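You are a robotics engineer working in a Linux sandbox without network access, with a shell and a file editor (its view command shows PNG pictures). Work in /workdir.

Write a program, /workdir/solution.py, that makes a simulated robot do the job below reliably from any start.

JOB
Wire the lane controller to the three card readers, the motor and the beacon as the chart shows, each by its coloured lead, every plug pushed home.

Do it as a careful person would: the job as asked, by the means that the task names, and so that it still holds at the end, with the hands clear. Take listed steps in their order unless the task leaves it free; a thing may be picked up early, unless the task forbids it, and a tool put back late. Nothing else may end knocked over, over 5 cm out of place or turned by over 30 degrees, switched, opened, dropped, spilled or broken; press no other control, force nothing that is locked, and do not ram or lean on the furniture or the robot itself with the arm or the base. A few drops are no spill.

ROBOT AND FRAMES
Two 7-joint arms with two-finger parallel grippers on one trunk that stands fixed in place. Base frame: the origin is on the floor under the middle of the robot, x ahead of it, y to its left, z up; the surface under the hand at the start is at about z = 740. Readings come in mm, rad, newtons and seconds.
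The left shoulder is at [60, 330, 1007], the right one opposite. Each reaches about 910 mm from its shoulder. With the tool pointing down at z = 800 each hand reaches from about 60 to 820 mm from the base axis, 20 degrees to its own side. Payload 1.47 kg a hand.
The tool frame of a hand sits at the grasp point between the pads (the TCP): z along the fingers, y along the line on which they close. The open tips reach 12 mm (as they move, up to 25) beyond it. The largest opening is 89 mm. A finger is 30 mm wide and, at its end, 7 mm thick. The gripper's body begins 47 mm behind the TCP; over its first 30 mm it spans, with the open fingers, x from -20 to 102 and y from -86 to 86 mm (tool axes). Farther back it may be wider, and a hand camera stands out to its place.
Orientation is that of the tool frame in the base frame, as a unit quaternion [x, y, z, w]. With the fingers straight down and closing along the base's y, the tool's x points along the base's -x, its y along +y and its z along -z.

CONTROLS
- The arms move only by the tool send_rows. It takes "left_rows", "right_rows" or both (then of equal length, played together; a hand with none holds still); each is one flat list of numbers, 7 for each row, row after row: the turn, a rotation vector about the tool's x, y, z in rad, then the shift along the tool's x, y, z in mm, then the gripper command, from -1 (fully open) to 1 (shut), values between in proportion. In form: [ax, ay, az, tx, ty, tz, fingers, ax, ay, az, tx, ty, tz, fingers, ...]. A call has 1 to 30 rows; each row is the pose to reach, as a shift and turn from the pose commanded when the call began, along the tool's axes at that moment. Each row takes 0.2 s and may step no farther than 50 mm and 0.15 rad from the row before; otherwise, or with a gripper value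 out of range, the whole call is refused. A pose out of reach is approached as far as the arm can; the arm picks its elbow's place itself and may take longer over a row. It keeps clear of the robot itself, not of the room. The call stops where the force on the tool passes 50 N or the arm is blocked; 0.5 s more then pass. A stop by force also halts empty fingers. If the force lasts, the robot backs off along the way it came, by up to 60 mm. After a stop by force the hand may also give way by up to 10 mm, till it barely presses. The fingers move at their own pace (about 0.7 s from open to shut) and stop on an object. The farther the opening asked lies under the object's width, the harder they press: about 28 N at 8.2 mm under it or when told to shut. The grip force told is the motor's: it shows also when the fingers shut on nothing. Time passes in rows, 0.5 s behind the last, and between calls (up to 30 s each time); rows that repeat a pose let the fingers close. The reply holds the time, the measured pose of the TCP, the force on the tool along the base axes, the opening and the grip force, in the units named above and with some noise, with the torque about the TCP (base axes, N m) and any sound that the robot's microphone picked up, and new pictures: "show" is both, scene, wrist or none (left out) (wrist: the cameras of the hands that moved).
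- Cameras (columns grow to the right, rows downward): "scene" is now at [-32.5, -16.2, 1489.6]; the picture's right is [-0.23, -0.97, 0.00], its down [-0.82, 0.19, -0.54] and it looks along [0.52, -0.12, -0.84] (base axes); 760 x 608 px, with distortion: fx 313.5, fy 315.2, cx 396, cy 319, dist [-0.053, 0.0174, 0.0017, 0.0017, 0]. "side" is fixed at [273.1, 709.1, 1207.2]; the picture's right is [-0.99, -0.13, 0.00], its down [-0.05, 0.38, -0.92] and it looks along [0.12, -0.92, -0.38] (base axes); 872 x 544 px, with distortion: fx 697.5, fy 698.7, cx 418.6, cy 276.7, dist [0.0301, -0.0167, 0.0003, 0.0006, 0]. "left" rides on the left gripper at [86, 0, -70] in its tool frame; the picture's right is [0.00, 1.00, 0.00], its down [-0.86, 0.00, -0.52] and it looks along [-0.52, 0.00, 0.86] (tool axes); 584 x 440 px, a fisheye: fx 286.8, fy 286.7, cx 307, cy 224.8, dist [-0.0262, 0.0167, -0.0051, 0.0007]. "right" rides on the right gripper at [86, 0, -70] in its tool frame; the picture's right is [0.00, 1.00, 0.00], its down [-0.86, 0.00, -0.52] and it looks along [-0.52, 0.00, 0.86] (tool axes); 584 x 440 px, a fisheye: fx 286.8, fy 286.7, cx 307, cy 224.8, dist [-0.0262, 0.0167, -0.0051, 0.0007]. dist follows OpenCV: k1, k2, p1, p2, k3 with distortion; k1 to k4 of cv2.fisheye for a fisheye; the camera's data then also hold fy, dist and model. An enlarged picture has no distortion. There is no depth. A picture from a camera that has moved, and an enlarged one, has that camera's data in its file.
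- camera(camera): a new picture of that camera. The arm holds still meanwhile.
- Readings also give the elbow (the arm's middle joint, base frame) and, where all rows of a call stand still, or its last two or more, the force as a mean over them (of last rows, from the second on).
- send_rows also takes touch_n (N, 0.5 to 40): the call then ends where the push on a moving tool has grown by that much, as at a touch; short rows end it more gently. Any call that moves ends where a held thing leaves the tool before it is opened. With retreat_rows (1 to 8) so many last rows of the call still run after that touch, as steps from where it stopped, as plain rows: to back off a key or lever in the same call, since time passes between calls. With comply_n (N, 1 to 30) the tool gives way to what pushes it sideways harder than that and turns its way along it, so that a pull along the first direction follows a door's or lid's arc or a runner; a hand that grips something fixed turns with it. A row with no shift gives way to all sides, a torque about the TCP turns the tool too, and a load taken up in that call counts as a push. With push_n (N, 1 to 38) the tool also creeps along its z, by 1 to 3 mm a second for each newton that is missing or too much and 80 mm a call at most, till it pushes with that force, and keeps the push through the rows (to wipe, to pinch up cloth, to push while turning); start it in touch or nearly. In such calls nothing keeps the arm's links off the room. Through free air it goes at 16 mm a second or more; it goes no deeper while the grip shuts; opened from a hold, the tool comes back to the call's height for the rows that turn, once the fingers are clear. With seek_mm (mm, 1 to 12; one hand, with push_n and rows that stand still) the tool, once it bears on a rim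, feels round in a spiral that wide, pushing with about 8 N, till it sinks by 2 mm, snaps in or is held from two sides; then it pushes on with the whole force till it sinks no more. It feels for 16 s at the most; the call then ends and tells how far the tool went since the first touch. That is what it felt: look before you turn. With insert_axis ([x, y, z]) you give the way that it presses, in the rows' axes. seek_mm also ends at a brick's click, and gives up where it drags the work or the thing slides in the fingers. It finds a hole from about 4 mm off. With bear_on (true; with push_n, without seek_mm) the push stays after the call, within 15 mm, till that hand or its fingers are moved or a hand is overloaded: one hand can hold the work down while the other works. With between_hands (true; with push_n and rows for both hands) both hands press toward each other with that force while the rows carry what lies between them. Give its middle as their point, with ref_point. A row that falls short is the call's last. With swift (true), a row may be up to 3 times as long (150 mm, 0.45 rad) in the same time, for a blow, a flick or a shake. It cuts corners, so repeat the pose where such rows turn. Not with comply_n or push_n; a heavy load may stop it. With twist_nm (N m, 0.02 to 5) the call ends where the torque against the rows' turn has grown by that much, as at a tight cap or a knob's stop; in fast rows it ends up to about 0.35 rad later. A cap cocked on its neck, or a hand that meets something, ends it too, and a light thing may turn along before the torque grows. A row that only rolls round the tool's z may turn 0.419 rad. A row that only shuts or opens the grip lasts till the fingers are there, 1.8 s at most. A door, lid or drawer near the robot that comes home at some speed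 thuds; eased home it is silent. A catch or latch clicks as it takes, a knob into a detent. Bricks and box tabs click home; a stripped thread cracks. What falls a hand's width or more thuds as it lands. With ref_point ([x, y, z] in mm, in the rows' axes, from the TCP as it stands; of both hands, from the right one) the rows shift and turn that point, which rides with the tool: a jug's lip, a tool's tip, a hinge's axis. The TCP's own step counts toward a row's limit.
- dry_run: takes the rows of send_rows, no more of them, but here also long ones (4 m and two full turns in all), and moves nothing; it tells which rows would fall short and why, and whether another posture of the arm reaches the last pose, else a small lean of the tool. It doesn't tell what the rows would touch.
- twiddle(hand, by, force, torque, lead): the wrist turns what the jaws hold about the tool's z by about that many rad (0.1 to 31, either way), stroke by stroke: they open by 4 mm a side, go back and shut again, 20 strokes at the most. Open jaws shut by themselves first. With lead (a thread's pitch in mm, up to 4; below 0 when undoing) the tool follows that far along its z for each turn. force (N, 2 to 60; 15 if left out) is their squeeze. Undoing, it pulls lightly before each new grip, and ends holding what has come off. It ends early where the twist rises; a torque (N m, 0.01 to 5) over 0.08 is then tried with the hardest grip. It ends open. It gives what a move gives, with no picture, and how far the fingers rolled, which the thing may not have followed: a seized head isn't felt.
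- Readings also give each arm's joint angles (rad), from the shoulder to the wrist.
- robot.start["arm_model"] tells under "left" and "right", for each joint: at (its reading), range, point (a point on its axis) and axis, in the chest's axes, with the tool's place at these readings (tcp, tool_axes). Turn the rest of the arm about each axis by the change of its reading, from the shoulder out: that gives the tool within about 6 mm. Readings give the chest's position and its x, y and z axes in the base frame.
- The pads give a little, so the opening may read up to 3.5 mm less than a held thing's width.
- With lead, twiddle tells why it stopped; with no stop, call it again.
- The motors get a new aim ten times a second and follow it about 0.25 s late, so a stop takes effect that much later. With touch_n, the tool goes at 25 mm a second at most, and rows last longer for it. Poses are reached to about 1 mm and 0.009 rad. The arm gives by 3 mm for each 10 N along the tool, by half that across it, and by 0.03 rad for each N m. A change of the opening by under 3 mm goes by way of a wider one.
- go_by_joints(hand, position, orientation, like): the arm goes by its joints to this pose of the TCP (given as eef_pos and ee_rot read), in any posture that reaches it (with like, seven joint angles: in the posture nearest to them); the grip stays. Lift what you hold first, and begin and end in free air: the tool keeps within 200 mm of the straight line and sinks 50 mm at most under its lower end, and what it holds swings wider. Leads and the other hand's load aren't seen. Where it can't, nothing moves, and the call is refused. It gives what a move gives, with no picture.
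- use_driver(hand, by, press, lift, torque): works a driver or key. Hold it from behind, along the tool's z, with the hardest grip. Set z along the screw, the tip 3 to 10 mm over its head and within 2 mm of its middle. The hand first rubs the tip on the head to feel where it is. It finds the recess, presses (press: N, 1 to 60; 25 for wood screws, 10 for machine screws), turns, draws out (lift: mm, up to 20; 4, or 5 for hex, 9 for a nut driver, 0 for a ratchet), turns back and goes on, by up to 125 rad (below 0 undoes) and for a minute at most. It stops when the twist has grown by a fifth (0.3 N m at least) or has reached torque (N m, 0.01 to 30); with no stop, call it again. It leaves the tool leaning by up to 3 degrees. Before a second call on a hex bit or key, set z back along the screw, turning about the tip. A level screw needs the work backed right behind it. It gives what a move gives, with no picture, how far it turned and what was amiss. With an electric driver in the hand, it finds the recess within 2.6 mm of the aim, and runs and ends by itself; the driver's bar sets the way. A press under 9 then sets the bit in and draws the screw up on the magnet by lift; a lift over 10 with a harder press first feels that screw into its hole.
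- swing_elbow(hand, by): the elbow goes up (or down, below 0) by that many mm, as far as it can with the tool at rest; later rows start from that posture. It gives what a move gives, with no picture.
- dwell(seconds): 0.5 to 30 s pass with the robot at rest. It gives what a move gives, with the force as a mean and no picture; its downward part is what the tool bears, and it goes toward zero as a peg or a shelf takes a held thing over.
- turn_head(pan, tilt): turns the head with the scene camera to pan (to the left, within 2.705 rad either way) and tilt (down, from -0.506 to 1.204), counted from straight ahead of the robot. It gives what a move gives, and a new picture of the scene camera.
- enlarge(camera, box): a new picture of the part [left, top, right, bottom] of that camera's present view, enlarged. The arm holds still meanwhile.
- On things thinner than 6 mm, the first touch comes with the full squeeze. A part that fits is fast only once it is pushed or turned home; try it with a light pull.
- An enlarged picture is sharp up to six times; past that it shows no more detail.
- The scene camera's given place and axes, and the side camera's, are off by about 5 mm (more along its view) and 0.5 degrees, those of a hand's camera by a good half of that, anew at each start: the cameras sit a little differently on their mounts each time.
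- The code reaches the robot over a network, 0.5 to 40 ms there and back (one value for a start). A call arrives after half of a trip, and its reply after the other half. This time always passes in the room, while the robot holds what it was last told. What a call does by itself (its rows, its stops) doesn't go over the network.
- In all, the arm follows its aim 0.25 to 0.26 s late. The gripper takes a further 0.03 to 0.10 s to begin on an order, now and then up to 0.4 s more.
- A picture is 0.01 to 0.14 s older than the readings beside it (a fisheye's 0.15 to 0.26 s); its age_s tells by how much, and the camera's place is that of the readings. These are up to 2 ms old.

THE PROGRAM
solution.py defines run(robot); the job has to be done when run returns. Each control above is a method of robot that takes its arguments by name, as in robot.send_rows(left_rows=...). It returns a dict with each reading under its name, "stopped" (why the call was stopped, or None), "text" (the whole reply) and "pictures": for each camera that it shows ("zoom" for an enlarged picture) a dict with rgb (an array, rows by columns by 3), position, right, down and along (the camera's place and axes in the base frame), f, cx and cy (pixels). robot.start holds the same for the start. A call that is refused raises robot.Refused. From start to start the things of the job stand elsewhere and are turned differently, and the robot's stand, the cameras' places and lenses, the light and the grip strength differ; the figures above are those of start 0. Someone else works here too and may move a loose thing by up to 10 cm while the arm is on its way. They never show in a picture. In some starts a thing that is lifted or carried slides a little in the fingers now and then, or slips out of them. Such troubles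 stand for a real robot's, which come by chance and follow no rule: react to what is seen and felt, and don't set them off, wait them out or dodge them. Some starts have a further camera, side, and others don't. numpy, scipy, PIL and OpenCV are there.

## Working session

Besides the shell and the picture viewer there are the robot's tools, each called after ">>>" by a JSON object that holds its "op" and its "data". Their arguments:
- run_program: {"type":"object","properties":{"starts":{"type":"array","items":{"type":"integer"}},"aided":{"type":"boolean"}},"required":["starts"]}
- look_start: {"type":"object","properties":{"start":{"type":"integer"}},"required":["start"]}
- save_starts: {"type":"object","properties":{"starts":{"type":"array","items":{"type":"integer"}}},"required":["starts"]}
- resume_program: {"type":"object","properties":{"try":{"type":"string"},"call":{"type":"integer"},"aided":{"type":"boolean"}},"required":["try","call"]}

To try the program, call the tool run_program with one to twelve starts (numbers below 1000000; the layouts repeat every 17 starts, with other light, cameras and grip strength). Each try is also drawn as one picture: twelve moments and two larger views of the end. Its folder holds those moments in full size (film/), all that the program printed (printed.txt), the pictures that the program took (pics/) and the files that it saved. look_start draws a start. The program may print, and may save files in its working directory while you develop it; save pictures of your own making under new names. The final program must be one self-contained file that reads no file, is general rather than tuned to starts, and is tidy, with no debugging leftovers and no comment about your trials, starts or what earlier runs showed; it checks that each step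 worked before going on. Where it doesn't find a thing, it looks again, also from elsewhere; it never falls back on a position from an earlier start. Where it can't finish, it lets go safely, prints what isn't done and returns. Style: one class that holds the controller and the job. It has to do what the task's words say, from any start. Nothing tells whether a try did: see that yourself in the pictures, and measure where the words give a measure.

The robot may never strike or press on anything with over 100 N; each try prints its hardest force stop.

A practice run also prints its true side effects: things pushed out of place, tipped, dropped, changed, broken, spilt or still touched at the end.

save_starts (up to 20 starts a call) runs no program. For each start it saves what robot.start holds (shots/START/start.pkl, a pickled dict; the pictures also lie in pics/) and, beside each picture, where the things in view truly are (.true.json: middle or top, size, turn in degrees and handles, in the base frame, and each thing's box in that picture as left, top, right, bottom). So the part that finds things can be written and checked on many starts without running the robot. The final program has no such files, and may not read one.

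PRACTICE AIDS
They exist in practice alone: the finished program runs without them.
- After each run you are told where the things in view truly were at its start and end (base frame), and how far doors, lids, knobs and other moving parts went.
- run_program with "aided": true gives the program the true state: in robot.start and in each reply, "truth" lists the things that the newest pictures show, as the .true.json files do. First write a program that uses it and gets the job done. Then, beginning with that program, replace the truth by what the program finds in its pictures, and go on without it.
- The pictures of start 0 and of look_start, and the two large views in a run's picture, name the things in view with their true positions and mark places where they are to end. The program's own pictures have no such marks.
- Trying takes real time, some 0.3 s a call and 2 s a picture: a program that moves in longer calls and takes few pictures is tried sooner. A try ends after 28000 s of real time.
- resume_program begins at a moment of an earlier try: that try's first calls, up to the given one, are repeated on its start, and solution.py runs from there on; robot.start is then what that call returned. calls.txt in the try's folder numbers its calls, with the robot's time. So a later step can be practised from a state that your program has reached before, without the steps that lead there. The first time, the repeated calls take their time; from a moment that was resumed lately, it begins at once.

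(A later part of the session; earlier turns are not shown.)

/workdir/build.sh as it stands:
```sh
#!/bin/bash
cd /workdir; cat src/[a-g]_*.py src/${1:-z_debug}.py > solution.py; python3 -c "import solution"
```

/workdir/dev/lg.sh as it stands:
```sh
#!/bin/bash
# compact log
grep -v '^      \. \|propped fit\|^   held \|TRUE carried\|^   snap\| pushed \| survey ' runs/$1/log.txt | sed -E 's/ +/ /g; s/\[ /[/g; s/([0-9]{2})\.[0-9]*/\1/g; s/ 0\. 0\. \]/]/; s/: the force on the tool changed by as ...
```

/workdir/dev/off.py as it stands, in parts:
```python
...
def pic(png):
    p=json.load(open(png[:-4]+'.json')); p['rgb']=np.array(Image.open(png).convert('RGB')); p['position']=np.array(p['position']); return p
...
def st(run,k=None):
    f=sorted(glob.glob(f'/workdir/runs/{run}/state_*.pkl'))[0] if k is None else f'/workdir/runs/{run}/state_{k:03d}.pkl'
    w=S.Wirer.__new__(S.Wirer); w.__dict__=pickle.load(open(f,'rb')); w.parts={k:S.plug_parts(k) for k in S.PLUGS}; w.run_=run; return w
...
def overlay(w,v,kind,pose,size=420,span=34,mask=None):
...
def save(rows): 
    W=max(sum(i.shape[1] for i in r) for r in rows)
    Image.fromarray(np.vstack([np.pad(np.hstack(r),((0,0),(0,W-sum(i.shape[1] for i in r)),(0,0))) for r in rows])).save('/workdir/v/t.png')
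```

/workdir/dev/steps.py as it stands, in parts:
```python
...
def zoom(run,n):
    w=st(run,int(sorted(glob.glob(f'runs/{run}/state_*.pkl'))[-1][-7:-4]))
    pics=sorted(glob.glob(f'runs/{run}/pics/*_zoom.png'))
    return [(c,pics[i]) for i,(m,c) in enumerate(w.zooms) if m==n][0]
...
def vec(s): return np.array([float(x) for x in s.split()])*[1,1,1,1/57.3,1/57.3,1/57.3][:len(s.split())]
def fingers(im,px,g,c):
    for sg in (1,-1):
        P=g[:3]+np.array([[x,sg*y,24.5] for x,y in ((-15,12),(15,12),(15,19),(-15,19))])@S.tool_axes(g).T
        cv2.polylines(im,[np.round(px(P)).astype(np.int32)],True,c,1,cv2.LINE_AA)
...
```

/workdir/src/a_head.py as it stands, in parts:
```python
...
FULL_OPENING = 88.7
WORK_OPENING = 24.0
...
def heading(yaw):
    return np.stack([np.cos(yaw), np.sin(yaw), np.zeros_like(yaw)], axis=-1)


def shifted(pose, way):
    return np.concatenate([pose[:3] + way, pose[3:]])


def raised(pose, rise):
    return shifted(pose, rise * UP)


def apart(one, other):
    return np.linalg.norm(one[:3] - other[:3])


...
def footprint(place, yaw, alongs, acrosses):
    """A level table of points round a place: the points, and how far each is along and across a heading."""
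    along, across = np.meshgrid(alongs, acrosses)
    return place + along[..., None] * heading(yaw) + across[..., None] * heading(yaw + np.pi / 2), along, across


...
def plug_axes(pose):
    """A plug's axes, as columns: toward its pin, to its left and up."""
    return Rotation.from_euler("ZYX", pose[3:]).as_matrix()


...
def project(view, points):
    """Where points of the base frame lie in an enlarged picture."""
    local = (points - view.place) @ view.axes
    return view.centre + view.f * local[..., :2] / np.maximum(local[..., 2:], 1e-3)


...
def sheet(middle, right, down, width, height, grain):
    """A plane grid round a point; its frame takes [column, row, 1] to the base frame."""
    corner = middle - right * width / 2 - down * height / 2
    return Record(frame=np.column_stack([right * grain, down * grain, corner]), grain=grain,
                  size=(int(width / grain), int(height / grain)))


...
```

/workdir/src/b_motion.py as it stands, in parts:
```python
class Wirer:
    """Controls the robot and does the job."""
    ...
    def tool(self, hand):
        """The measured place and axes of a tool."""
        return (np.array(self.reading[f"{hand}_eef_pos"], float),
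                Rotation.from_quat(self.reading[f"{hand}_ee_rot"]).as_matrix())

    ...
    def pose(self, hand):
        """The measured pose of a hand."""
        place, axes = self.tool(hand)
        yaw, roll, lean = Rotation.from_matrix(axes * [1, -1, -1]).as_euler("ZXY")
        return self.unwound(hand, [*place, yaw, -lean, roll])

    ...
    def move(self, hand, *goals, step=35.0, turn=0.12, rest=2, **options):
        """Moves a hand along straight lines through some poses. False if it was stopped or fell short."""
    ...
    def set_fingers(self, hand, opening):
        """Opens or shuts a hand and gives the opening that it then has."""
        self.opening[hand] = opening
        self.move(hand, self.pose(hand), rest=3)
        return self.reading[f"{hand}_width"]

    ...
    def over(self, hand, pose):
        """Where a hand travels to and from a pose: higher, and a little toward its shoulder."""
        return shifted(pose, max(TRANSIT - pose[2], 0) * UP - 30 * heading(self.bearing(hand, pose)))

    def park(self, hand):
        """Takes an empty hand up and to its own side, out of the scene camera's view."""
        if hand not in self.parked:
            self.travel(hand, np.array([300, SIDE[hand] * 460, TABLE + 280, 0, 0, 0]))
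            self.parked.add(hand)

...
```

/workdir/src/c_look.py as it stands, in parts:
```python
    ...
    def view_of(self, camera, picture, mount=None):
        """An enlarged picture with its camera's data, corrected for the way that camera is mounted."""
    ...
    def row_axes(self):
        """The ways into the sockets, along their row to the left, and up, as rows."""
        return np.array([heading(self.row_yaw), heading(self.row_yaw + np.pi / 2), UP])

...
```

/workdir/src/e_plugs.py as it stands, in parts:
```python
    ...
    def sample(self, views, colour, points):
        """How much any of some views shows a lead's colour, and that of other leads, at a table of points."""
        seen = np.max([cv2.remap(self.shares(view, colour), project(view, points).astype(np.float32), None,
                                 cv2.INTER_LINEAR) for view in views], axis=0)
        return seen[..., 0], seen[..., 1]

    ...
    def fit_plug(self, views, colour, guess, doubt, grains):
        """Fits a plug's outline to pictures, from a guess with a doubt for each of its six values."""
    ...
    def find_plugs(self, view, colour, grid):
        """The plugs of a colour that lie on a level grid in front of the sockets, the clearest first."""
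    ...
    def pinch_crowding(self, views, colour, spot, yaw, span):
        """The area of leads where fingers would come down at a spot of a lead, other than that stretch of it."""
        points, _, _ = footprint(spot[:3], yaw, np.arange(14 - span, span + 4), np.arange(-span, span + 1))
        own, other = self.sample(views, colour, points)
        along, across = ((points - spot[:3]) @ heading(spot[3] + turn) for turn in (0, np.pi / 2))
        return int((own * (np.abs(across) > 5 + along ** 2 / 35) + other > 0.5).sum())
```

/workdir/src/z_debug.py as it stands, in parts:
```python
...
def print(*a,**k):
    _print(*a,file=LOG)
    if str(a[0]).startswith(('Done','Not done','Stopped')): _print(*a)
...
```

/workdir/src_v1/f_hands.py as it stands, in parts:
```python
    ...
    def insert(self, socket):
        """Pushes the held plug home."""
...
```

```bash
cd /workdir && dev/lg.sh 027_start1030 | head -170
```

```text
#52 WIRE orange [611 -47 747 116] fit 0.86 -> 8 right 0.26
Setback: a orange plug isn't where it was seen.
#61 WIRE orange [576 -66 747 116] fit 0.87 -> 8 right 0.26
Setback: a orange plug isn't where it was seen.
#70 WIRE yellow [631 55 747 270] fit 0.92 fl -> 1 left 0.1
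 #75 inspected yellow [631 55 747 270] fit 0.83
 #78 lowered miss [0.3 0.1 0. -0.3 -0.2 -0. ] [1.1, -0.4, 0.0]
 #79 took 16 asked 0 27
#92 TOW yellow [670 59 747 274] fit 0.93 left at [669 107 743 459] grip [667 109 769 682 31 0. ] to [592 239 769 -53 31 0. ] crowd 4 cost 240 cpu 2.2
 #98 lowered miss [0.5 -0.1 -0.2 0.2 -0.3 -0.1] [0.2, 0.3, 0.1]
 #99 took 2.8 asked 0 28
#107 WIRE yellow [603 198 747 269] fit 0.92 -> 3 left 0.26
Setback: a yellow plug isn't where it was seen.
#116 WIRE yellow [603 198 747 269] fit 0.92 -> 3 left 0.26
 #121 inspected yellow [602 199 747 269] fit 0.65
 #124 lowered miss [0.1 -0.5 0.1 -0.3 -0.1 0. ] [0.5, 0.7, -0.7]
 #125 took 15 asked 0 28
#137 WIRE blue [555 199 747 290] fit 0.94 -> 0 left 0.26
 #142 inspected blue [554 199 747 289] fit 0.83
 #145 lowered miss [-0.1 -0.1 -0.9 0.3 0.1 -0.3] [-0.3, 0.2, -0.1]
 #146 took 14 asked 0 27
Setback: a blue plug stands on its narrow side.
#152 WIRE blue [514 186 747 279] fit 0.93 -> 0 left 0.26
 #157 inspected blue [513 187 747 279] fit 0.83
 #160 lowered miss [-0.5 0.1 0.6 0.3 -0.1 0.2] [0.1, 0.8, -0.2]
 #161 took 14 asked 0 27
Setback: a blue plug stands on its narrow side.
#167 WIRE orange [611 -47 747 116] fit 0.86 -> 8 right 0.26
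Setback: a orange plug isn't where it was seen.
#176 TOW blue [555 199 747 290] fit 0.94 left at [543 245 743 466] grip [544 240 768 646 14 0. ] to [542 283 772 -99 14 54] crowd 0 cost 70 cpu 2.3
 #182 lowered miss [-0.2 1.2 0.1 -0.] [0.7, 0.0, 0.4]
 #183 took 3.2 asked 0 25
#191 WIRE blue [571 217 747 286] fit 0.95 -> 0 left 0.26
 #196 inspected blue [569 217 747 288] fit 0.83
 #199 lowered miss [0.4 -0.1 0.9 0. -0. 0. ] [0.0, 0.2, -0.9]
 #200 took 14 asked 0 28
Setback: a blue plug stands on its narrow side.
#206 TOW blue [571 217 747 286] fit 0.96 left at [560 263 743 466] grip [562 258 768 646 14 0. ] to [530 296 772 -73 14 54] crowd 0 cost 56 cpu 2.2
 #212 lowered miss [0.3 0.4 -0. 0.2 0.2 -0.2] [-0.2, -0.1, 0.4]
 #213 took 3.7 asked 0 25
#221 WIRE blue [564 252 747 267] fit 0.92 -> 0 left 0.26
 #226 inspected blue [564 252 747 266] fit 0.92
 #229 lowered miss [0.1 0.3 -0.2 0.3 -0. -0. ] [-0.3, 0.9, 0.2]
 #230 took 16 asked 0 27
#243 TOW blue [519 192 747 276] fit 0.96 left at [515 240 743 456] grip [516 234 768 636 14 0. ] to [501 279 772 -92 14 54] crowd 0 cost 61 cpu 1.6
 #249 lowered miss [0.3 1. -0.1 0.1 -0.3 0. ] [0.3, -0.5, -0.2]
 #250 took 3.4 asked 0 26
#258 WIRE blue [530 230 747 275] fit 0.92 -> 5 left 0.26
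 #263 inspected blue [530 231 747 274] fit 0.92
 #266 lowered miss [0.1 -0.3 0.6 -0.2 -0. 0.3] [0.5, -0.3, -0.3]
 #267 took 15 asked 0 28
#280 WIRE orange [576 -66 747 116] fit 0.87 -> 8 right 0.26
Setback: a orange plug isn't where it was seen.
#289 WIRE red [462 31 747 56] fit 0.89 -> 9 right 0.26
 #294 inspected red [463 30 747 56] fit 0.91
 #297 lowered miss [0.1 0.2 0.1 0.2 0.1 -0.1] [0.0, 0.6, -0.2]
 #298 took 13 asked 0 27
#311 WIRE red [432 50 747 96] fit 0.90 -> 6 left 0.26
 #316 inspected red [433 51 747 97] fit 0.89
 #319 lowered miss [1. -0.2 0.2 0. -0.2 -0. ] [0.0, 0.6, -0.4]
 #320 took 13 asked 0 27
#337 WIRE green [468 216 747 384] fit 0.73 fl -> 2 left 0.1
 #344 inspected green [461 214 747 223] fit 0.75 fl
 !#346 send_rows stopped in row 6 (left hand) touch [] [([0.0, 0.7, 1.0], 23)] []
Setback: the left hand met something.
#352 WIRE green [481 219 747 256] fit 0.72 COV fl -> 2 left 0.1
 #357 inspected green [483 217 747 246] fit 0.78 fl
 !#359 send_rows stopped in row 6 (left hand) touch [] [([0.1, 0.0, 0.7], 24)] []
Setback: the left hand met something.
#369 WIRE green [490 235 747 414] fit 0.64 COV fl -> 4 left 0.1
 #376 inspected green [485 218 747 246] fit 0.80 fl
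 !#378 send_rows stopped in row 6 (left hand) touch [] [([-0.4, -0.1, 1.1], 24)] []
Setback: the left hand met something.
#392 WIRE green [518 303 747 251] fit 0.00 COV fl -> 2 left 0.1
Setback: a green plug isn't where it was seen.
#409 TOW orange [576 -66 747 116] fit 0.87 COV fl right at [600 -107 743 292] grip [598 -102 768 472 14 0. ] to [611 -146 768 103 14 0. ] crowd 0 cost 61 cpu 2.1
 #415 lowered miss [-0.3 -0. -0.1 -0.1 0.1 0.4] [-0.4, 0.3, 1.3]
 #416 took 3.0 asked 0 25
#428 WIRE orange [591 -88 747 105] fit 0.86 -> 8 right 0.26
Setback: a orange plug isn't where it was seen.
#445 WIRE orange [591 -88 747 105] fit 0.86 -> 8 right 0.26
 #450 inspected orange [591 -88 747 107] fit 0.70
 #453 lowered miss [1. -0.2 0.5 0.2 -0.2 -0. ] [0.0, -0.2, 1.2]
 #454 took 14 asked 0 28
#475 TOW orange [611 -48 747 114] fit 0.88 right at [633 -90 743 289] grip [631 -85 768 469 14 0. ] to [621 -128 768 84 14 0. ] crowd 0 cost 71 cpu 1.1
 #481 lowered miss [0.1 0.3 1. -0. 0.1 -0.3] [0.1, 0.0, 0.0]
 #482 took 3.2 asked 0 25
#498 WIRE orange [627 -82 747 98] fit 0.88 -> 7 right 0.26
Setback: a orange plug isn't where it was seen.
#515 WIRE orange [627 -82 747 98] fit 0.88 -> 7 right 0.26
Setback: a orange plug isn't where it was seen.
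#528 TOW orange [627 -82 747 98] fit 0.88 right at [636 -129 743 268] grip [636 -123 768 448 14 0. ] to [587 -155 768 40 14 0. ] crowd 0 cost 167 cpu 1.8
 #534 lowered miss [-0. 0.2 -0.2 0.1 -0.1 -0. ] [-1.1, 0.1, 0.8]
 #535 took 3.4 asked 0 25
#547 WIRE orange [647 -74 747 71] fit 0.87 -> 7 right 0.26
 #552 inspected orange [648 -74 747 72] fit 0.79
 #555 lowered miss [0. 0.5 -0.4 0.2 -0.1 0.2] [-0.4, -0.7, 0.3]
 #556 took 14 asked 0 27
#576 WIRE orange [699 -130 779 -0.1] fit 0.79 IN -> 8 right 0.26
 #579 inspected orange [700 -130 779 0.8] fit 0.80
 #582 lowered miss [0.4 1.1 0.5 0.1 -0.2 0.1] [0.8, 0.6, -0.7]
 #583 took 14 asked 0 28
#595 TOW green [477 217 747 8.8] fit 0.68 COV fl left at [503 342 743 463] grip [502 347 768 463 14 0. ] to [449 362 768 110 14 0. ] crowd 0 cost 366 cpu 1.4
 #601 lowered miss [-0.6 0.9 0.4 0.1 -0.3 0. ] [-0.6, 0.1, 0.1]
 #602 took 2.0 asked 0 27
#610 WIRE green [523 209 747 227] fit 0.69 fl -> 2 left 0.1
 #617 inspected green [516 214 762 316 16 0. ] fit 0.69 COV fl
Setback: a lead lies across a green plug.
#623 WIRE green [513 221 747 310] fit 0.71 COV fl -> 2 left 0.1
 #630 inspected green [501 221 747 274] fit 0.77 fl
 !#632 send_rows stopped in row 6 (left hand) touch [] [([0.2, -0.5, 1.0], 23)] []
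Setback: the left hand met something.
#638 WIRE green [528 214 747 414] fit 0.70 fl -> 4 left 0.1
 #645 inspected green [519 211 747 278] fit 0.74 fl
 !#647 send_rows stopped in row 6 (left hand) touch [] [([0.2, -0.4, 1.4], 23)] []
Setback: the left hand met something.
#653 TOW green [508 221 747 290] fit 0.71 COV fl left at [475 335 743 479] grip [473 340 768 479 14 0. ] to [637 521 768 70 14 0. ] crowd 0 cost 357 cpu 1.5
 #659 lowered miss [-0.1 -0.4 0.9 0.1 -0. -0. ] [0.2, -0.5, 0.1]
 #660 took 2.0 asked 0 28
#669 WIRE green [602 321 747 244] fit 0.89 fl -> 2 left 0.1
 #674 inspected green [601 322 747 243] fit 0.79 fl
 #677 lowered miss [0.2 -0.2 1.1 0.2 -0.1 -0.1] [-0.4, -0.2, -0.3]
 #678 took 17 asked 17 0.0
 #679 took 16 asked 0 27
#692 WIRE green [558 370 747 244] fit 0.88 fl -> 4 left 0.1
 #697 inspected green [557 371 747 243] fit 0.92 fl
 #700 lowered miss [0.4 -0.6 -0.4 -0.2 0.4 0.3] [-0.1, -0.2, 0.1]
 #701 took 16 asked 17 0.4
 #702 took 15 asked 0 28
Done: every plug is home.
```

```bash
cd /workdir && dev/lg.sh 027_start1047 | grep -v lowered | head -120; for r in runs/027_*; do echo $r $(grep -c "isn't where" $r/log.txt) $(grep -c Setback $r/log.txt); done
```

```text
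#52 WIRE orange [611 -47 747 116] fit 0.86 -> 8 right 0.26
 #57 inspected orange [612 -46 747 118] fit 0.90
 #61 took 14 asked 0 27
#74 WIRE orange [576 -68 747 96] fit 0.86 -> 7 right 0.26
 #79 inspected orange [577 -68 747 97] fit 0.90
 #83 took 14 asked 0 27
#96 WIRE yellow [631 55 747 271] fit 0.89 fl -> 1 left 0.1
 #101 inspected yellow [631 54 747 270] fit 0.88
 #105 took 16 asked 0 27
#118 TOW yellow [671 59 747 276] fit 0.89 left at [670 107 743 456 ] grip [668 108 769 679 31 0. ] to [578 163 769 -33 31 0. ] crowd 0 cost 211 cpu 1.8
 #125 took 2.8 asked 0 28
#133 WIRE yellow [606 127 747 286] fit 0.90 -> 3 left 0.26
 #138 inspected yellow [607 126 747 286] fit 0.93
 #142 took 15 asked 0 28
#154 WIRE blue [556 199 747 291] fit 0.94 -> 0 left 0.26
 #159 inspected blue [555 199 747 290] fit 0.83
 #163 took 13 asked 0 27
Setback: a blue plug stands on its narrow side.
#169 WIRE red [463 31 747 55] fit 0.93 -> 9 right 0.26
 #174 inspected red [463 31 747 56] fit 0.92
 #178 took 14 asked 0 27
#191 WIRE red [432 50 747 97] fit 0.90 -> 6 left 0.26
 #196 inspected red [432 50 747 97] fit 0.92
 #200 took 13 asked 0 27
#213 WIRE blue [514 187 747 280] fit 0.94 -> 0 left 0.26
 #218 inspected blue [513 186 747 279] fit 0.83
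 #222 took 14 asked 0 28
Setback: a blue plug stands on its narrow side.
#228 TOW blue [555 199 747 290] fit 0.94 left at [543 245 743 466] grip [545 240 768 646 14 0. ] to [532 284 772 -91 14 54] crowd 0 cost 65 cpu 1.1
 #235 took 3.1 asked 0 25
#243 WIRE blue [553 240 747 261] fit 0.93 -> 0 left 0.26
 #248 inspected blue [553 239 747 261] fit 0.92
 #252 took 15 asked 0 27
#265 TOW blue [520 191 747 276] fit 0.96 left at [514 250 743 461] grip [515 245 768 641 14 0. ] to [503 319 772 -88 14 54] crowd 0 cost 98 cpu 1.3
 #272 took 3.5 asked 0 28
#280 WIRE blue [526 259 747 274] fit 0.92 -> 5 left 0.26
 #285 inspected blue [526 258 747 273] fit 0.93
 #289 took 16 asked 0 27
#306 WIRE green [491 240 747 244] fit 0.64 fl -> 2 left 0.1
 #311 inspected green [483 217 747 245] fit 0.76 fl
 !#313 send_rows stopped in row 6 (left hand) touch [] [([-0.4, 0.4, 0.9], 24)] []
Setback: the left hand met something.
#323 WIRE green [463 214 747 220] fit 0.74 fl -> 2 left 0.1
 #328 inspected green [460 213 747 227] fit 0.84 fl
 !#330 send_rows stopped in row 6 (left hand) touch [] [([-0.3, 1.2, 1.3], 24)] []
Setback: the left hand met something.
#344 WIRE green [519 307 747 249] fit 0.00 COV fl -> 2 left 0.1
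Setback: a green plug isn't where it was seen.
#357 WIRE green [477 219 747 5.8] fit 0.68 COV fl -> 2 left 0.1
 #364 inspected green [484 218 747 246] fit 0.76 fl
 !#366 send_rows stopped in row 6 (left hand) touch [] [([-0.4, 0.0, 1.7], 24)] []
Setback: the left hand met something.
#372 WIRE green [464 215 747 223] fit 0.71 fl -> 4 left 0.1
 #377 inspected green [460 212 747 228] fit 0.85 fl
 !#379 send_rows stopped in row 6 (left hand) touch [] [([-1.1, 0.9, 1.9], 24)] []
Setback: the left hand met something.
#385 TOW green [464 214 747 224] fit 0.71 fl left at [504 344 743 463] grip [502 349 768 463 14 0. ] to [445 461 768 128 14 0. ] crowd 0 cost 197 cpu 1.2
 #392 took 2.1 asked 0 28
#400 WIRE green [507 265 747 262] fit 0.92 fl -> 2 left 0.1
 #405 inspected green [507 264 747 262] fit 0.91 fl
 #409 took 17 asked 17 0.0
 #410 took 15 asked 0 28
#423 TOW green [648 269 747 314] fit 0.83 COV fl left at [610 297 743 521] grip [615 296 768 701 14 0. ] to [570 294 768 7.4 14 0. ] crowd 4 cost 73 cpu 1.2
Setback: the green lead doesn't lie free where it was to be pinched.
#432 TOW green [648 269 747 314] fit 0.83 COV fl left at [610 297 743 517] grip [615 295 768 697 14 0. ] to [570 292 768 2.9 14 0. ] crowd 0 cost 223 cpu 1.0
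Setback: the green lead doesn't lie free where it was to be pinched.
#441 TOW green [648 269 747 314] fit 0.83 COV fl left at [495 325 743 503] grip [499 322 768 683 14 0. ] to [443 199 768 5. 14 0. ] crowd 0 cost 245 cpu 1.0
 #448 took 3.1 asked 0 28
#456 WIRE green [587 282 747 45] fit 0.86 fl -> 4 left 0.1
 #461 inspected green [586 282 747 45] fit 0.88 fl
 #465 took 17 asked 17 0.5
 #466 took 15 asked 0 27
Setback: the green plug doesn't sit right in the fingers.
#475 WIRE green [699 270 780 0.] fit 0.90 IN -> 2 left 0.26
 #478 inspected green [700 269 780 0.6] fit 0.91
 #482 took 16 asked 0 27
#490 WIRE green [600 300 747 60] fit 0.92 -> 4 left 0.26
 #495 inspected green [600 299 747 59] fit 0.93
 #499 took 16 asked 0 27
Done: every plug is home.
runs/027_start1022 0 0
runs/027_start1023 0 0
runs/027_start1024 0 0
runs/027_start1025 0 0
runs/027_start1026 17 26
runs/027_start1030 9 18
runs/027_start1033 0 2
runs/027_start1036 0 0
runs/027_start1037 0 1
runs/027_start1047 1 10
runs/027_start1050 0 0
runs/027_start1067 0 1
```

```bash
cd /workdir && cat > dev/t_miss.py <<'EOF'
import sys; sys.path.insert(0,'dev')
from steps import *
rows=[]
for a in sys.argv[1:]:
    run,ks=a.split(':')
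    last=st(run,int(sorted(glob.glob(f'runs/{run}/state_*.pkl'))[-1][-7:-4]))
    L=open(f'runs/{run}/log.txt').read().split('\n')
    for k in map(int,ks.split(',')):
        w=st(run,k)
        l=[l for l in L if l.startswith(f'#{k} ') and ' WIRE ' in l][0]
        colour=l.split()[3]; pose=vec(re.findall(r'\[([^\]]*)\]',l)[0])
        n=[m for m,c in last.zooms if m>k][0]
        c,p=zoom(run,n); v=w.view_of(c,pic(p))
        found=w.find_plugs(v,colour,S.sheet(pose[:3],*w.row_axes[:2],140,140,0.7))
        f=w.fit_plug([v],colour,pose,S.LYING,(1.5,0.9))
        print(run,k,colour,pose,[(x.pose,round(x.fit,2)) for x in found],'direct',f.pose,f.fit,p)
        kind=w.wiring[colour][0].kind
        rows.append([overlay(w,v,kind,f.pose,300,50),overlay(w,v,kind,f.pose,300,50,colour)])
save([sum(rows[i:i+2],[]) for i in range(0,len(rows),2)])
EOF
rm -f v/t.png; python3 dev/t_miss.py 027_start1030:52,61,107,116,428,498
```

```text
027_start1030 52 orange [611.5  -47.2  747.     2.03   0.     0.  ] [(array([577.26, -66.46, 747.  ,   2.08,   0.  ,   0.  ]), np.float64(0.74))] direct [612.33 -47.36 747.     2.07   0.     0.  ] 0.6398175051337593 runs/027_start1030/pics/068_zoom.png
027_start1030 61 orange [576.4  -66.3  747.     2.03   0.     0.  ] [(array([612.02, -47.13, 747.  ,   2.06,   0.  ,   0.  ]), np.float64(0.85))] direct [576.92 -65.96 747.     2.07   0.     0.  ] 0.6694655933206586 runs/027_start1030/pics/079_zoom.png
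027_start1030 107 yellow [603.  198.1 747.    4.7   0.    0. ] [] direct [602.79 199.01 747.     4.69   0.     0.  ] 0.527552111618717 runs/027_start1030/pics/134_zoom.png
027_start1030 116 yellow [603.   198.1  747.     4.71   0.     0.  ] [(array([602.84, 198.99, 747.  ,   4.7 ,   0.  ,   0.  ]), np.float64(0.64))] direct [602.82 199.04 747.     4.69   0.     0.  ] 0.638235449492935 runs/027_start1030/pics/144_zoom.png
027_start1030 428 orange [591.1  -88.5  747.     1.84   0.     0.  ] [(array([612.45, -48.7 , 747.  ,   2.02,   0.  ,   0.  ]), np.float64(0.85))] direct [591.79 -88.71 747.     1.87   0.     0.  ] 0.6527856791161262 runs/027_start1030/pics/478_zoom.png
027_start1030 498 orange [627.2  -82.5  747.     1.71   0.     0.  ] [] direct [628.09 -82.8  747.     1.74   0.     0.  ] 0.6467517422107533 runs/027_start1030/pics/550_zoom.png
```

View /workdir/v/t.png

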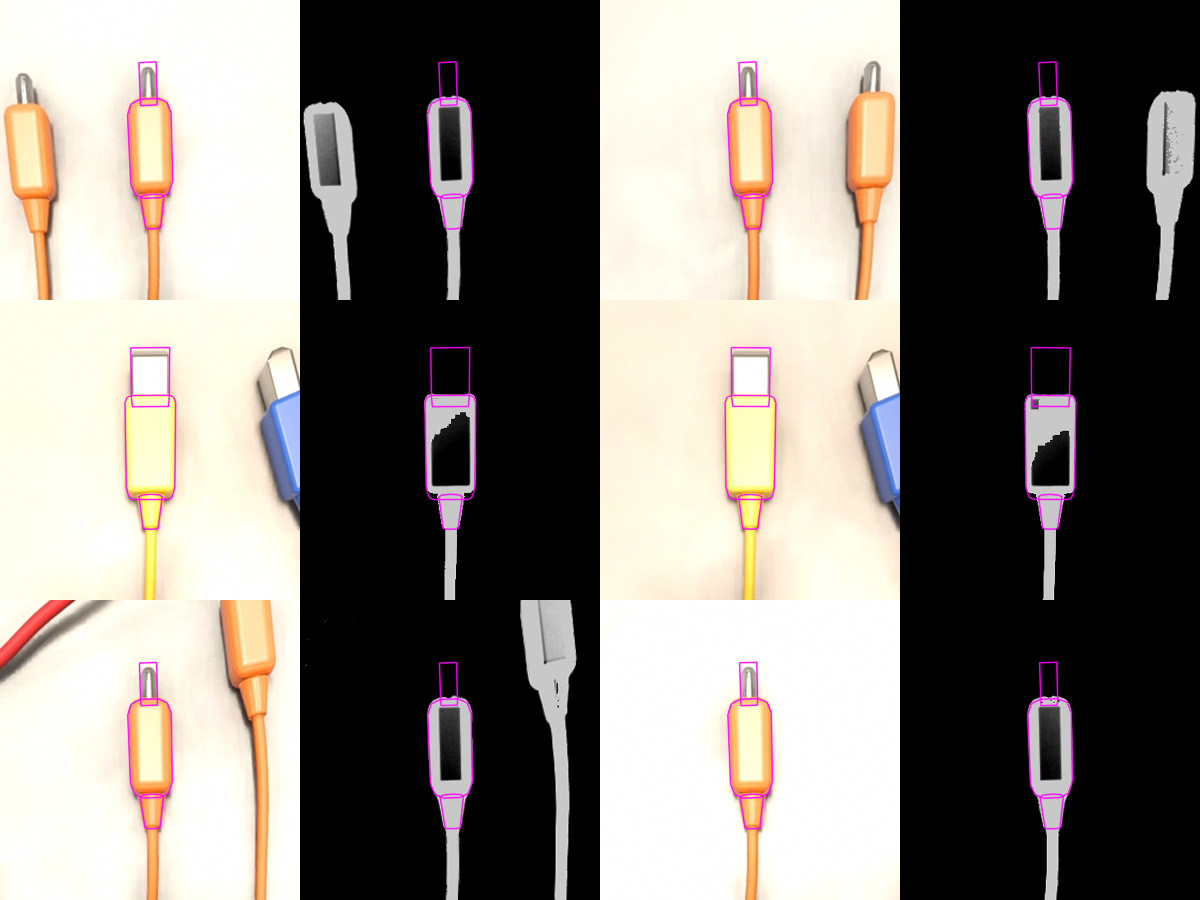

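```bash
cd /workdir && cat > dev/t_px.py <<'EOF'
import sys; sys.path.insert(0,'dev')
from steps import *
for run,k,pn,pose in (('027_start1030',52,'068',[612.33,-47.36,747,2.07,0,0]),('027_start1030',107,'134',[602.79,199.01,747,4.69,0,0]),('027_start1030',498,'550',[628.09,-82.8,747,1.74,0,0])):
    w=st(run,k); p=pic(f'runs/{run}/pics/{pn}_zoom.png'); v=w.view_of('left' if pose[1]>0 else 'right',p); pose=np.array(pose)
    print(v.rgb.shape, 'px/mm', v.f/S.apart(v.place,pose))
    rgb=v.rgb; some = rgb[::4, ::4].reshape(-1, 3)
    ground = np.median(some[some.sum(axis=1) >= np.median(some.sum(axis=1))], axis=0); print('ground',ground)
    for a in np.arange(-9,10,1.5):
        P=pose[:3]+S.plug_axes(pose)@[0,a,7]; x,y=np.round(S.project(v,P)).astype(int)
        print(a,rgb[y,x],cv2.cvtColor((rgb[y:y+1,x:x+1]/ground).astype(np.float32),cv2.COLOR_RGB2HSV)[0,0])
EOF
python3 dev/t_px.py
```

```text
(584, 584, 3) px/mm 2.18567894519409
ground [255. 255. 246.]
-9.0 [251 239 221] [27.15  0.09  0.98]
-7.5 [246 227 208] [22.49  0.12  0.96]
-6.0 [250 163  91] [26.47  0.62  0.98]
-4.5 [251 187 114] [31.09  0.53  0.98]
-3.0 [255 253 207] [57.03  0.16  1.  ]
-1.5 [255 253 211] [56.69  0.14  1.  ]
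0.0 [255 253 212] [56.6   0.14  1.  ]
1.5 [255 255 214] [60.    0.13  1.  ]
3.0 [255 254 211] [58.35  0.14  1.  ]
4.5 [251 190 119] [31.33  0.51  0.98]
6.0 [251 157  80] [26.44  0.67  0.98]
7.5 [239 214 197] [16.89  0.15  0.94]
9.0 [240 226 213] [16.27  0.08  0.94]
(584, 584, 3) px/mm 3.120814116313447
ground [255. 255. 239.]
-9.0 [241 218 195] [18.11  0.14  0.95]
-7.5 [255 242 112] [54.24  0.53  1.  ]
-6.0 [255 255 193] [60.    0.19  1.  ]
-4.5 [255 255 212] [60.    0.11  1.  ]
-3.0 [255 255 212] [60.    0.11  1.  ]
-1.5 [255 255 211] [60.    0.12  1.  ]
0.0 [255 254 210] [58.06  0.12  1.  ]
1.5 [254 255 208] [61.81  0.13  1.  ]
3.0 [255 255 208] [60.    0.13  1.  ]
4.5 [255 255 205] [60.    0.14  1.  ]
6.0 [255 255 191] [60.   0.2  1. ]
7.5 [251 233 112] [51.79  0.52  0.98]
9.0 [254 232 208] [18.85  0.13  1.  ]
(584, 584, 3) px/mm 2.676259072483251
ground [255. 255. 255.]
-9.0 [255 255 242] [60.    0.05  1.  ]
-7.5 [252 239 223] [33.1   0.12  0.99]
-6.0 [249 160  83] [27.83  0.67  0.98]
-4.5 [252 188 106] [33.7   0.58  0.99]
-3.0 [255 255 208] [60.    0.18  1.  ]
-1.5 [255 255 216] [60.    0.15  1.  ]
0.0 [255 255 217] [60.    0.15  1.  ]
1.5 [254 255 219] [61.67  0.14  1.  ]
3.0 [255 255 217] [60.    0.15  1.  ]
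4.5 [249 192 113] [34.85  0.55  0.98]
6.0 [251 164  84] [28.74  0.67  0.98]
7.5 [249 234 218] [30.97  0.12  0.98]
9.0 [253 241 225] [34.29  0.11  0.99]
```

```bash
cd /workdir && grep -n -B1 -E '^#(15[3-9]|16[0-2]) ' runs/027_start1026/moves.txt | cut -c1-260; sed -n 150,166p runs/027_start1026/calls.txt | cut -c1-200; cat src/z_exp.py; ls runs/027_start1026/film | head -20
```

```text
194-   goal [495.4 278.7 831.4 678.6  14.9   0. ] [495.4 278.7 790.6 678.6  14.9   0. ]
195:#153 t273.5 send_rows left 7 [495.1 278.7 791.  -41.5  14.9   0.1] [-0.922, 0.251, 0.948, 2.546, -0.131, 0.251, -0.609] w 23.8 0.1 F [0.3, -0.3, -0.4] ["left joints allow a turn about the tool's z of: [3.142, -4.014]"]
196-   goal [495.4 278.7 769.6 678.6  14.9   0. ]
197:#154 t275.6 send_rows left 8 [495.5 278.8 769.6 -41.5  14.9   0.1] [-0.784, 0.314, 0.789, 2.539, -0.234, 0.19, -0.539] w 23.8 0.1 F [0.2, 0.2, 1.0] ["left joints allow a turn about the tool's z of: [3.142, -4.363]"]
198-   goal [495.4 278.7 768.6 678.6  14.9   0. ]
199:#155 t276.7 send_rows left 3 [495.3 278.5 768.3 -41.5  14.9  -0.4] [-0.791, 0.323, 0.792, 2.536, -0.23, 0.194, -0.545] w 23.8 0.1 F [0.5, 0.5, 0.4] ["left joints allow a turn about the tool's z of: [3.142, -4.363]"]
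200-   goal [495.3 278.5 768.3 -41.5  14.9  -0.4]
201:#156 t278.4 send_rows left 4 [495.4 278.6 768.6 -41.4  15.   -0.3] [-0.792, 0.323, 0.796, 2.538, -0.229, 0.194, -0.546] w 3.6 20.7 F [0.6, 0.3, 1.0] ["left joints allow a turn about the tool's z of: [3.142, -4.363]"]
202-   goal [495.4 278.7 788.6 678.6  14.9   0. ] [482.5 331.5 792.9 -41.5  14.9 -54.4]
203:#157 t282.6 send_rows left 17 [483.  331.3 793.3 -41.7  14.9 -54.6] [-1.121, 0.906, 0.897, 1.883, 0.077, 1.279, -0.855] w 3.5 20.8 F [0.5, -0.1, 0.1] ["left joints allow a turn about the tool's z of: [2.967, -4.363]"]
204-   goal [482.5 331.5 778.9 -41.5  14.9 -54.4]
205:#158 t284.3 send_rows left 6 [482.8 331.4 779.1 -41.6  14.7 -54.5] [-1.105, 0.932, 0.876, 1.878, 0.065, 1.258, -0.864] w 3.5 21.0 F [0.5, -0.7, -0.1] ["left joints allow a turn about the tool's z of: [2.967, -4.363]"]
206-   goal [482.8 331.4 779.1 -41.6  14.7 -54.5]
207:#159 t286.0 send_rows left 4 [482.6 331.5 778.  -41.   14.6 -54.5] [-1.108, 0.93, 0.874, 1.885, 0.068, 1.25, -0.864] w 23.9 0.0 F [0.1, -0.2, 0.3] ["left joints allow a turn about the tool's z of: [2.967, -4.363]"]
208-   goal [494.  358.1 797.7 -41.   14.6 -54.5]
209:#160 t287.1 send_rows left 3 [493.7 359.1 798.5 -41.2  14.9 -54.5] [-1.115, 0.923, 0.873, 1.792, 0.068, 1.349, -0.864] w 23.9 0.0 F [0.8, -0.1, 0.1] ["left joints allow a turn about the tool's z of: [2.967, -4.363]"]
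210-   goal [493.7 359.1 828.5 -41.2  14.9 -54.5] [463.8 357.1 905.  -41.2  14.9 -54.5]
211:#161 t288.5 send_rows left 4 [463.  356.6 904.7 -41.3  14.7 -54.2] [-1.304, 0.667, 1.045, 1.902, 0.195, 1.496, -0.845] w 23.9 0.3 F [-0.1, 0.7, -0.1] ["left joints allow a turn about the tool's z of: [3.142, -4.189]"]
212:#162 t290.8 go_by_joints left 0 [ 299.9  459.8 1020.4    0.1    0.1    0.1] [-0.478, -0.724, -0.012, 2.501, -0.009, 1.361, -0.483] w 23.9 0.1 F [1.0, -0.7, 0.2] []
150 269.8 s go_by_joints
151 271.5 s send_rows
152 271.5 s enlarge
153 273.5 s send_rows
154 275.6 s send_rows
155 276.7 s send_rows
156 278.4 s send_rows
157 282.6 s send_rows
158 284.3 s send_rows
159 286.0 s send_rows
160 287.1 s send_rows
161 288.5 s send_rows
162 290.8 s go_by_joints
163 290.8 s enlarge
164 290.8 s enlarge
165 298.5 s go_by_joints
166 299.6 s go_by_joints


np.set_printoptions(precision=1,suppress=True,linewidth=220)
def run(robot):
    w=Wirer(robot); w.prepare(); w.mounts['side']=np.zeros(6)
    def say(t,h): r=w.reading; print('   ',t,w.pose(h)[:3],'w',r[h+'_width'],'F',r[h+'_force'],r['stopped'] and r['stopped'][:30])
    plugs=w.survey()
    for colour,h,tilt,pick in (('orange','right',0.6,min),('orange','right',0.6,max),('yellow','left',0.6,min),('yellow','left',0.6,max)):
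        plug=pick((p for p in plugs if p.colour==colour),key=lambda p:p.pose[0])
        sign=-SIDE[h]
        yaw=w.row_yaw+sign*np.pi/2; roll=-sign*tilt
        axes=tool_axes([0,0,0,yaw,0,roll])
        corners=plug.pose[:3]+np.vstack(plug_parts(plug.kind))@plug_axes(plug.pose).T
        depth=min(w.depth(corners).max()+3,-11)
        tip=plug.pose[:3]+(depth-w.depth(plug.pose[:3]))*w.row_axes[0]; tip[2]=TABLE+5
        edge=np.array([0,-4.7*np.sign(axes[2,1]),24.3])
        pose=np.array([*(tip-axes@edge),yaw,0,roll])
        print(colour,'plug',plug.pose[:3],np.degrees(plug.pose[3]).round(),'depth',depth.round() if depth!=-11 else depth,'pose',pose,w.reaches(h,pose))
        w.opening[h]=0
        try:
            w.approach(h,shifted(pose,[-40,0,110])); w.reach(h,shifted(pose,[-10,0,40]),raised(pose,17),step=15)
            w.move(h,pose,step=2,touch_n=2); say('down',h)
            w.look('side' if 'side' in w.lenses else 'scene',w.around(tip,[-50,20],[-20,20],[-10,50]))
            here=raised(w.pose(h),0.3)
            for k in (0.5,1):
                w.move(h,here+k*np.array([-60,0,0,0,0,0]),step=6,rest=1); say('dragged',h)
            w.move(h,raised(w.pose(h),30),step=8)
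        except Trouble as e: print(e)
        plugs=w.survey()
        print('   now',[(p.pose[:2].round(),np.degrees(p.pose[3]).round()) for p in plugs if p.colour==colour])
00_0s.png
01_26s.png
02_63s.png
03_122s.png
04_183s.png
05_260s.png
06_376s.png
07_522s.png
08_692s.png
09_853s.png
10_1006s.png
11_1142s.png
```

```bash
cd /workdir && cat > src/z_exp.py <<'EOF'


np.set_printoptions(precision=1,suppress=True,linewidth=220)
def bare(robot):
    w=Wirer.__new__(Wirer); w.robot=robot; w.reading=robot.start; w.opening={'left':0,'right':FULL_OPENING}
    w.shoulders={'left':np.array([60,330,1007.]),'right':np.array([60,-330,1007.])}; w.parked=set(); w.held=None
    return w
def run(robot):
    from PIL import Image
    w=bare(robot); h='left'; ims=[]
    def snap(t):
        a=robot.camera(camera=h)['pictures'][h]['rgb']
        b=robot.enlarge(camera='scene',box=[60,150,360,450])['pictures']['zoom']['rgb']
        ims.append(np.vstack([cv2.resize(a,(400,300)),cv2.resize(b,(400,400))])); print(t,w.pose(h))
    snap('pinched')
    w.set_fingers(h,WORK_OPENING); snap('open')
    w.move(h, shifted(w.pose(h), -35 * w.tool(h)[1][:, 2]), step=12, rest=0); snap('back')
    here=w.pose(h); w.move(h, raised(here, 30), w.over(h, here), rest=0); snap('up')
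    w.park(h); snap('park')
    Image.fromarray(np.hstack(ims)).save('seq.png')
EOF
./build.sh z_exp
```

```text
(no output)
```

>>> {"op": "resume_program", "data": {"try": "027_start1026", "call": 158}}

```text
start 1026: the program ran to its end; ended at 288 s after 14 calls; force stops 0; side effects: none; picture: runs/028_start1026/film.png
truly, at the start (base frame, mm): yellow lead middle [685.0, 290.0, 751.0]; yellow plug middle [641.0, 162.0, 747.0], turned 163.0 degrees; yellow plug middle [680.0, 150.0, 747.0], turned 163.0 degrees; green lead middle [384.0, 302.0, 740.0]; green plug middle [431.0, 171.0, 747.0], turned -152.0 degrees; green plug middle [466.0, 190.0, 747.0], turned -152.0 degrees; blue lead middle [601.0, 261.0, 743.0]; blue plug middle [521.0, 127.0, 747.0], turned 157.0 degrees; blue plug middle [557.0, 111.0, 747.0], turned 157.0 degrees; red lead middle [502.0, -267.0, 743.0]; red plug middle [492.0, -131.0, 747.0], turned -4.0 degrees; red plug middle [532.0, -134.0, 747.0], turned -4.0 degrees; orange lead middle [583.0, -122.0, 743.0]; orange plug middle [592.0, 17.0, 747.0], turned -19.0 degrees; orange plug middle [630.0, 4.0, 747.0], turned -19.0 degrees
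truly, at the end (base frame, mm): yellow lead middle [499.0, 365.0, 759.0]; yellow plug middle [702.0, 300.0, 780.0], turned -90.0 degrees; yellow plug middle [360.0, 420.0, 659.0], turned -143.0 degrees; green lead middle [384.0, 302.0, 740.0]; green plug middle [431.0, 171.0, 747.0], turned -152.0 degrees; green plug middle [466.0, 190.0, 747.0], turned -152.0 degrees; blue lead middle [597.0, 263.0, 743.0]; blue plug middle [521.0, 127.0, 747.0], turned 157.0 degrees; blue plug middle [557.0, 112.0, 747.0], turned 165.0 degrees; red lead middle [502.0, -267.0, 743.0]; red plug middle [492.0, -131.0, 747.0], turned -4.0 degrees; red plug middle [532.0, -134.0, 747.0], turned -4.0 degrees; orange lead middle [583.0, -122.0, 743.0]; orange plug middle [592.0, 17.0, 747.0], turned -19.0 degrees; orange plug middle [630.0, 4.0, 747.0], turned -19.0 degrees
pinched [482.5 331.7 778.1  -0.7   0.3  -0.9]
open [482.5 331.7 778.1  -0.7   0.3  -0.9]
back [493.2 358.8 798.   -0.7   0.3  -0.9]
up [463.7 356.4 904.9  -0.7   0.3  -0.9]
park [ 299.3  460.  1019.7   -0.     0.     0. ]
```

View /workdir/runs/028_start1026/seq.png

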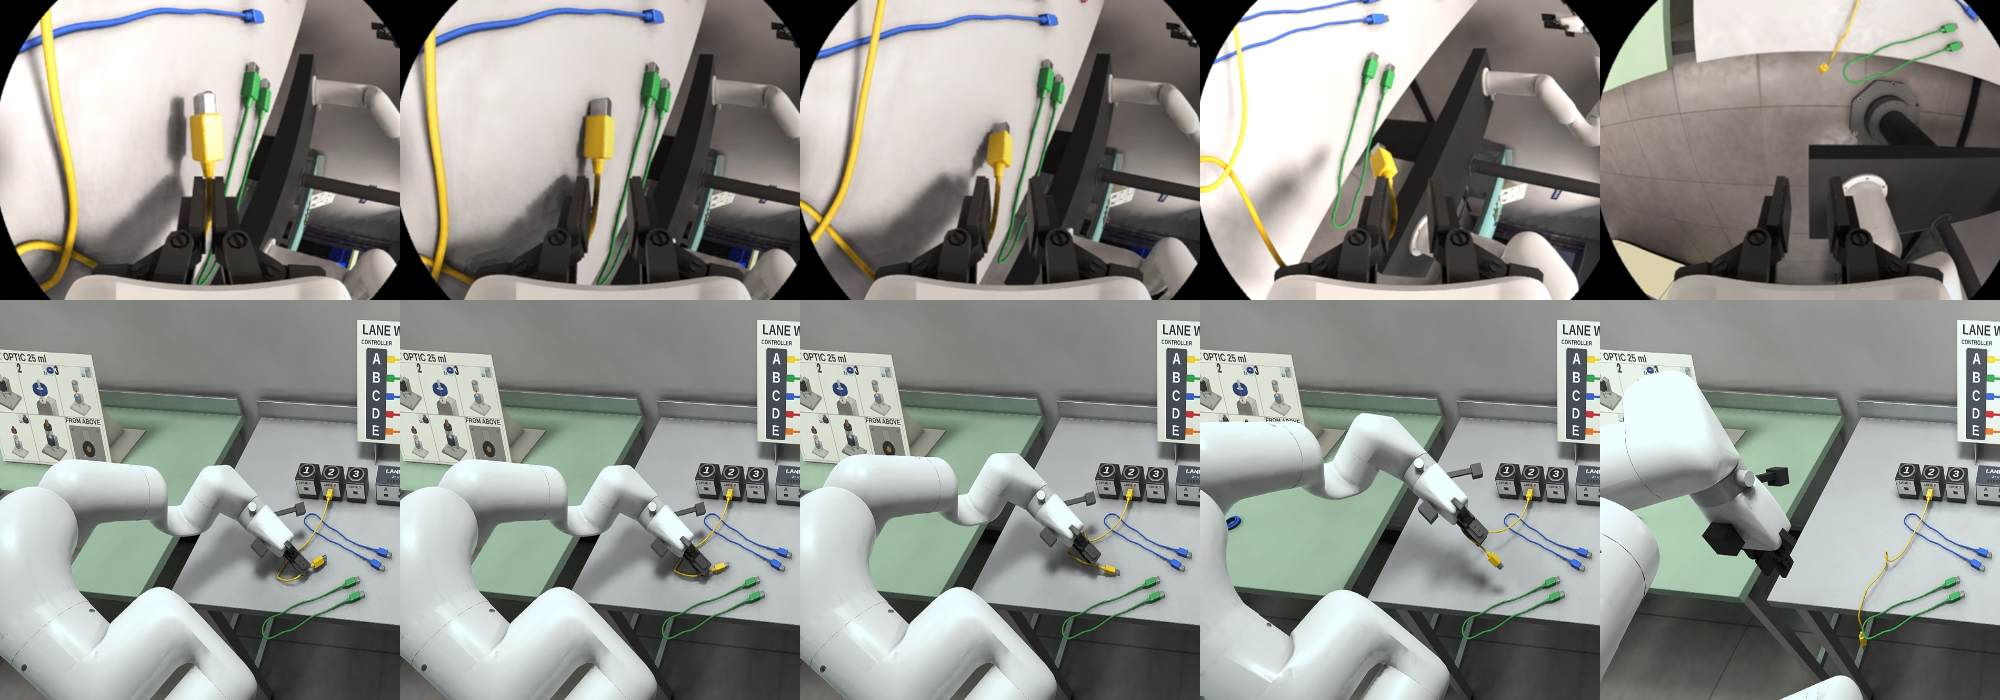

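```bash
cd /workdir && ./build.sh z_debug && cat > dev/t_pinch.py <<'EOF'
import sys; sys.path.insert(0,'dev')
from steps import *
ims=[]
for a in sys.argv[1:]:
    run,ks=a.split(':')
    L=open(f'runs/{run}/log.txt').read().split('\n')
    last=st(run,int(sorted(glob.glob(f'runs/{run}/state_*.pkl'))[-1][-7:-4]))
    for k in map(int,ks.split(',')):
        w=st(run,k)
        l=[l for l in L if l.startswith(f'#{k} ') and ' TOW ' in l][0]
        colour=l.split()[3]; V=[vec(s) for s in re.findall(r'\[([^\]]*)\]',l)]; place,grip=V[1],V[2]
        n=[m for m,c in last.zooms if m>k][0]
        c,p=zoom(run,n); v=w.view_of(c,pic(p))
        points,_,across=S.footprint(place[:3],place[3],np.arange(-5,6),np.arange(-16,16.1,.5))
        cover=np.convolve(w.sample([v],colour,points)[0].mean(axis=1),np.ones(7)/7,'same'); best=np.argmax(cover-0.02*np.abs(across[:,0]))
        way=points[best].mean(axis=0)-place[:3]
        print(run,k,colour,'cover',cover[best],'way',way,'crowd',w.pinch_crowding([v],colour,S.shifted(place,way),grip[3],20))
        im=v.rgb.copy(); px=lambda P:S.project(v,np.array(P)[...,:3])
        fingers(im,px,S.shifted(grip,way),(255,0,255)); cv2.arrowedLine(im,tuple(px(place).astype(int)),tuple(px(place[:3]+20*S.heading(place[3])).astype(int)),(0,255,255),2)
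        ims.append(cv2.resize(im,(400,400)))
save([ims[i:i+4] for i in range(0,len(ims),4)])
EOF
grep -B3 "doesn't lie free" runs/02[2-7]*/log.txt | grep TOW | cut -c1-60; rm -f v/t.png; python3 dev/t_pinch.py 027_start1026:201,404,413 027_start1047:423,432
```

```text
runs/027_start1026/log.txt-#201 t356 TOW yellow [317.8 380.7
runs/027_start1026/log.txt-#404 t758 TOW yellow [317.2 381.6
runs/027_start1026/log.txt-#413 t772 TOW yellow [317.  381.5
runs/027_start1026/log.txt-#482 t882 TOW yellow [315.6 361.8
runs/027_start1026/log.txt-#560 t1001 TOW yellow [311.  344.
runs/027_start1026/log.txt-#584 t1039 TOW yellow [314.5 354.
runs/027_start1033/log.txt-#96 t158 TOW orange [ 553.6 -281.
runs/027_start1047/log.txt-#423 t766 TOW green [648.2 269.3 
runs/027_start1047/log.txt-#432 t777 TOW green [648.1 269.3 
027_start1026 201 yellow cover 0.6614374433244977 way [-0.06 -6.5   0.  ] crowd 42
027_start1026 404 yellow cover 0.9999999999999998 way [-3.44  4.92  0.  ] crowd 41
027_start1026 413 yellow cover 0.0 way [0. 0. 0.] crowd 75
027_start1047 423 green cover 0.9999999999999998 way [ -3.93 -11.87   0.  ] crowd 15
027_start1047 432 green cover 0.9999999999999998 way [ -4.46 -10.6    0.  ] crowd 14
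```

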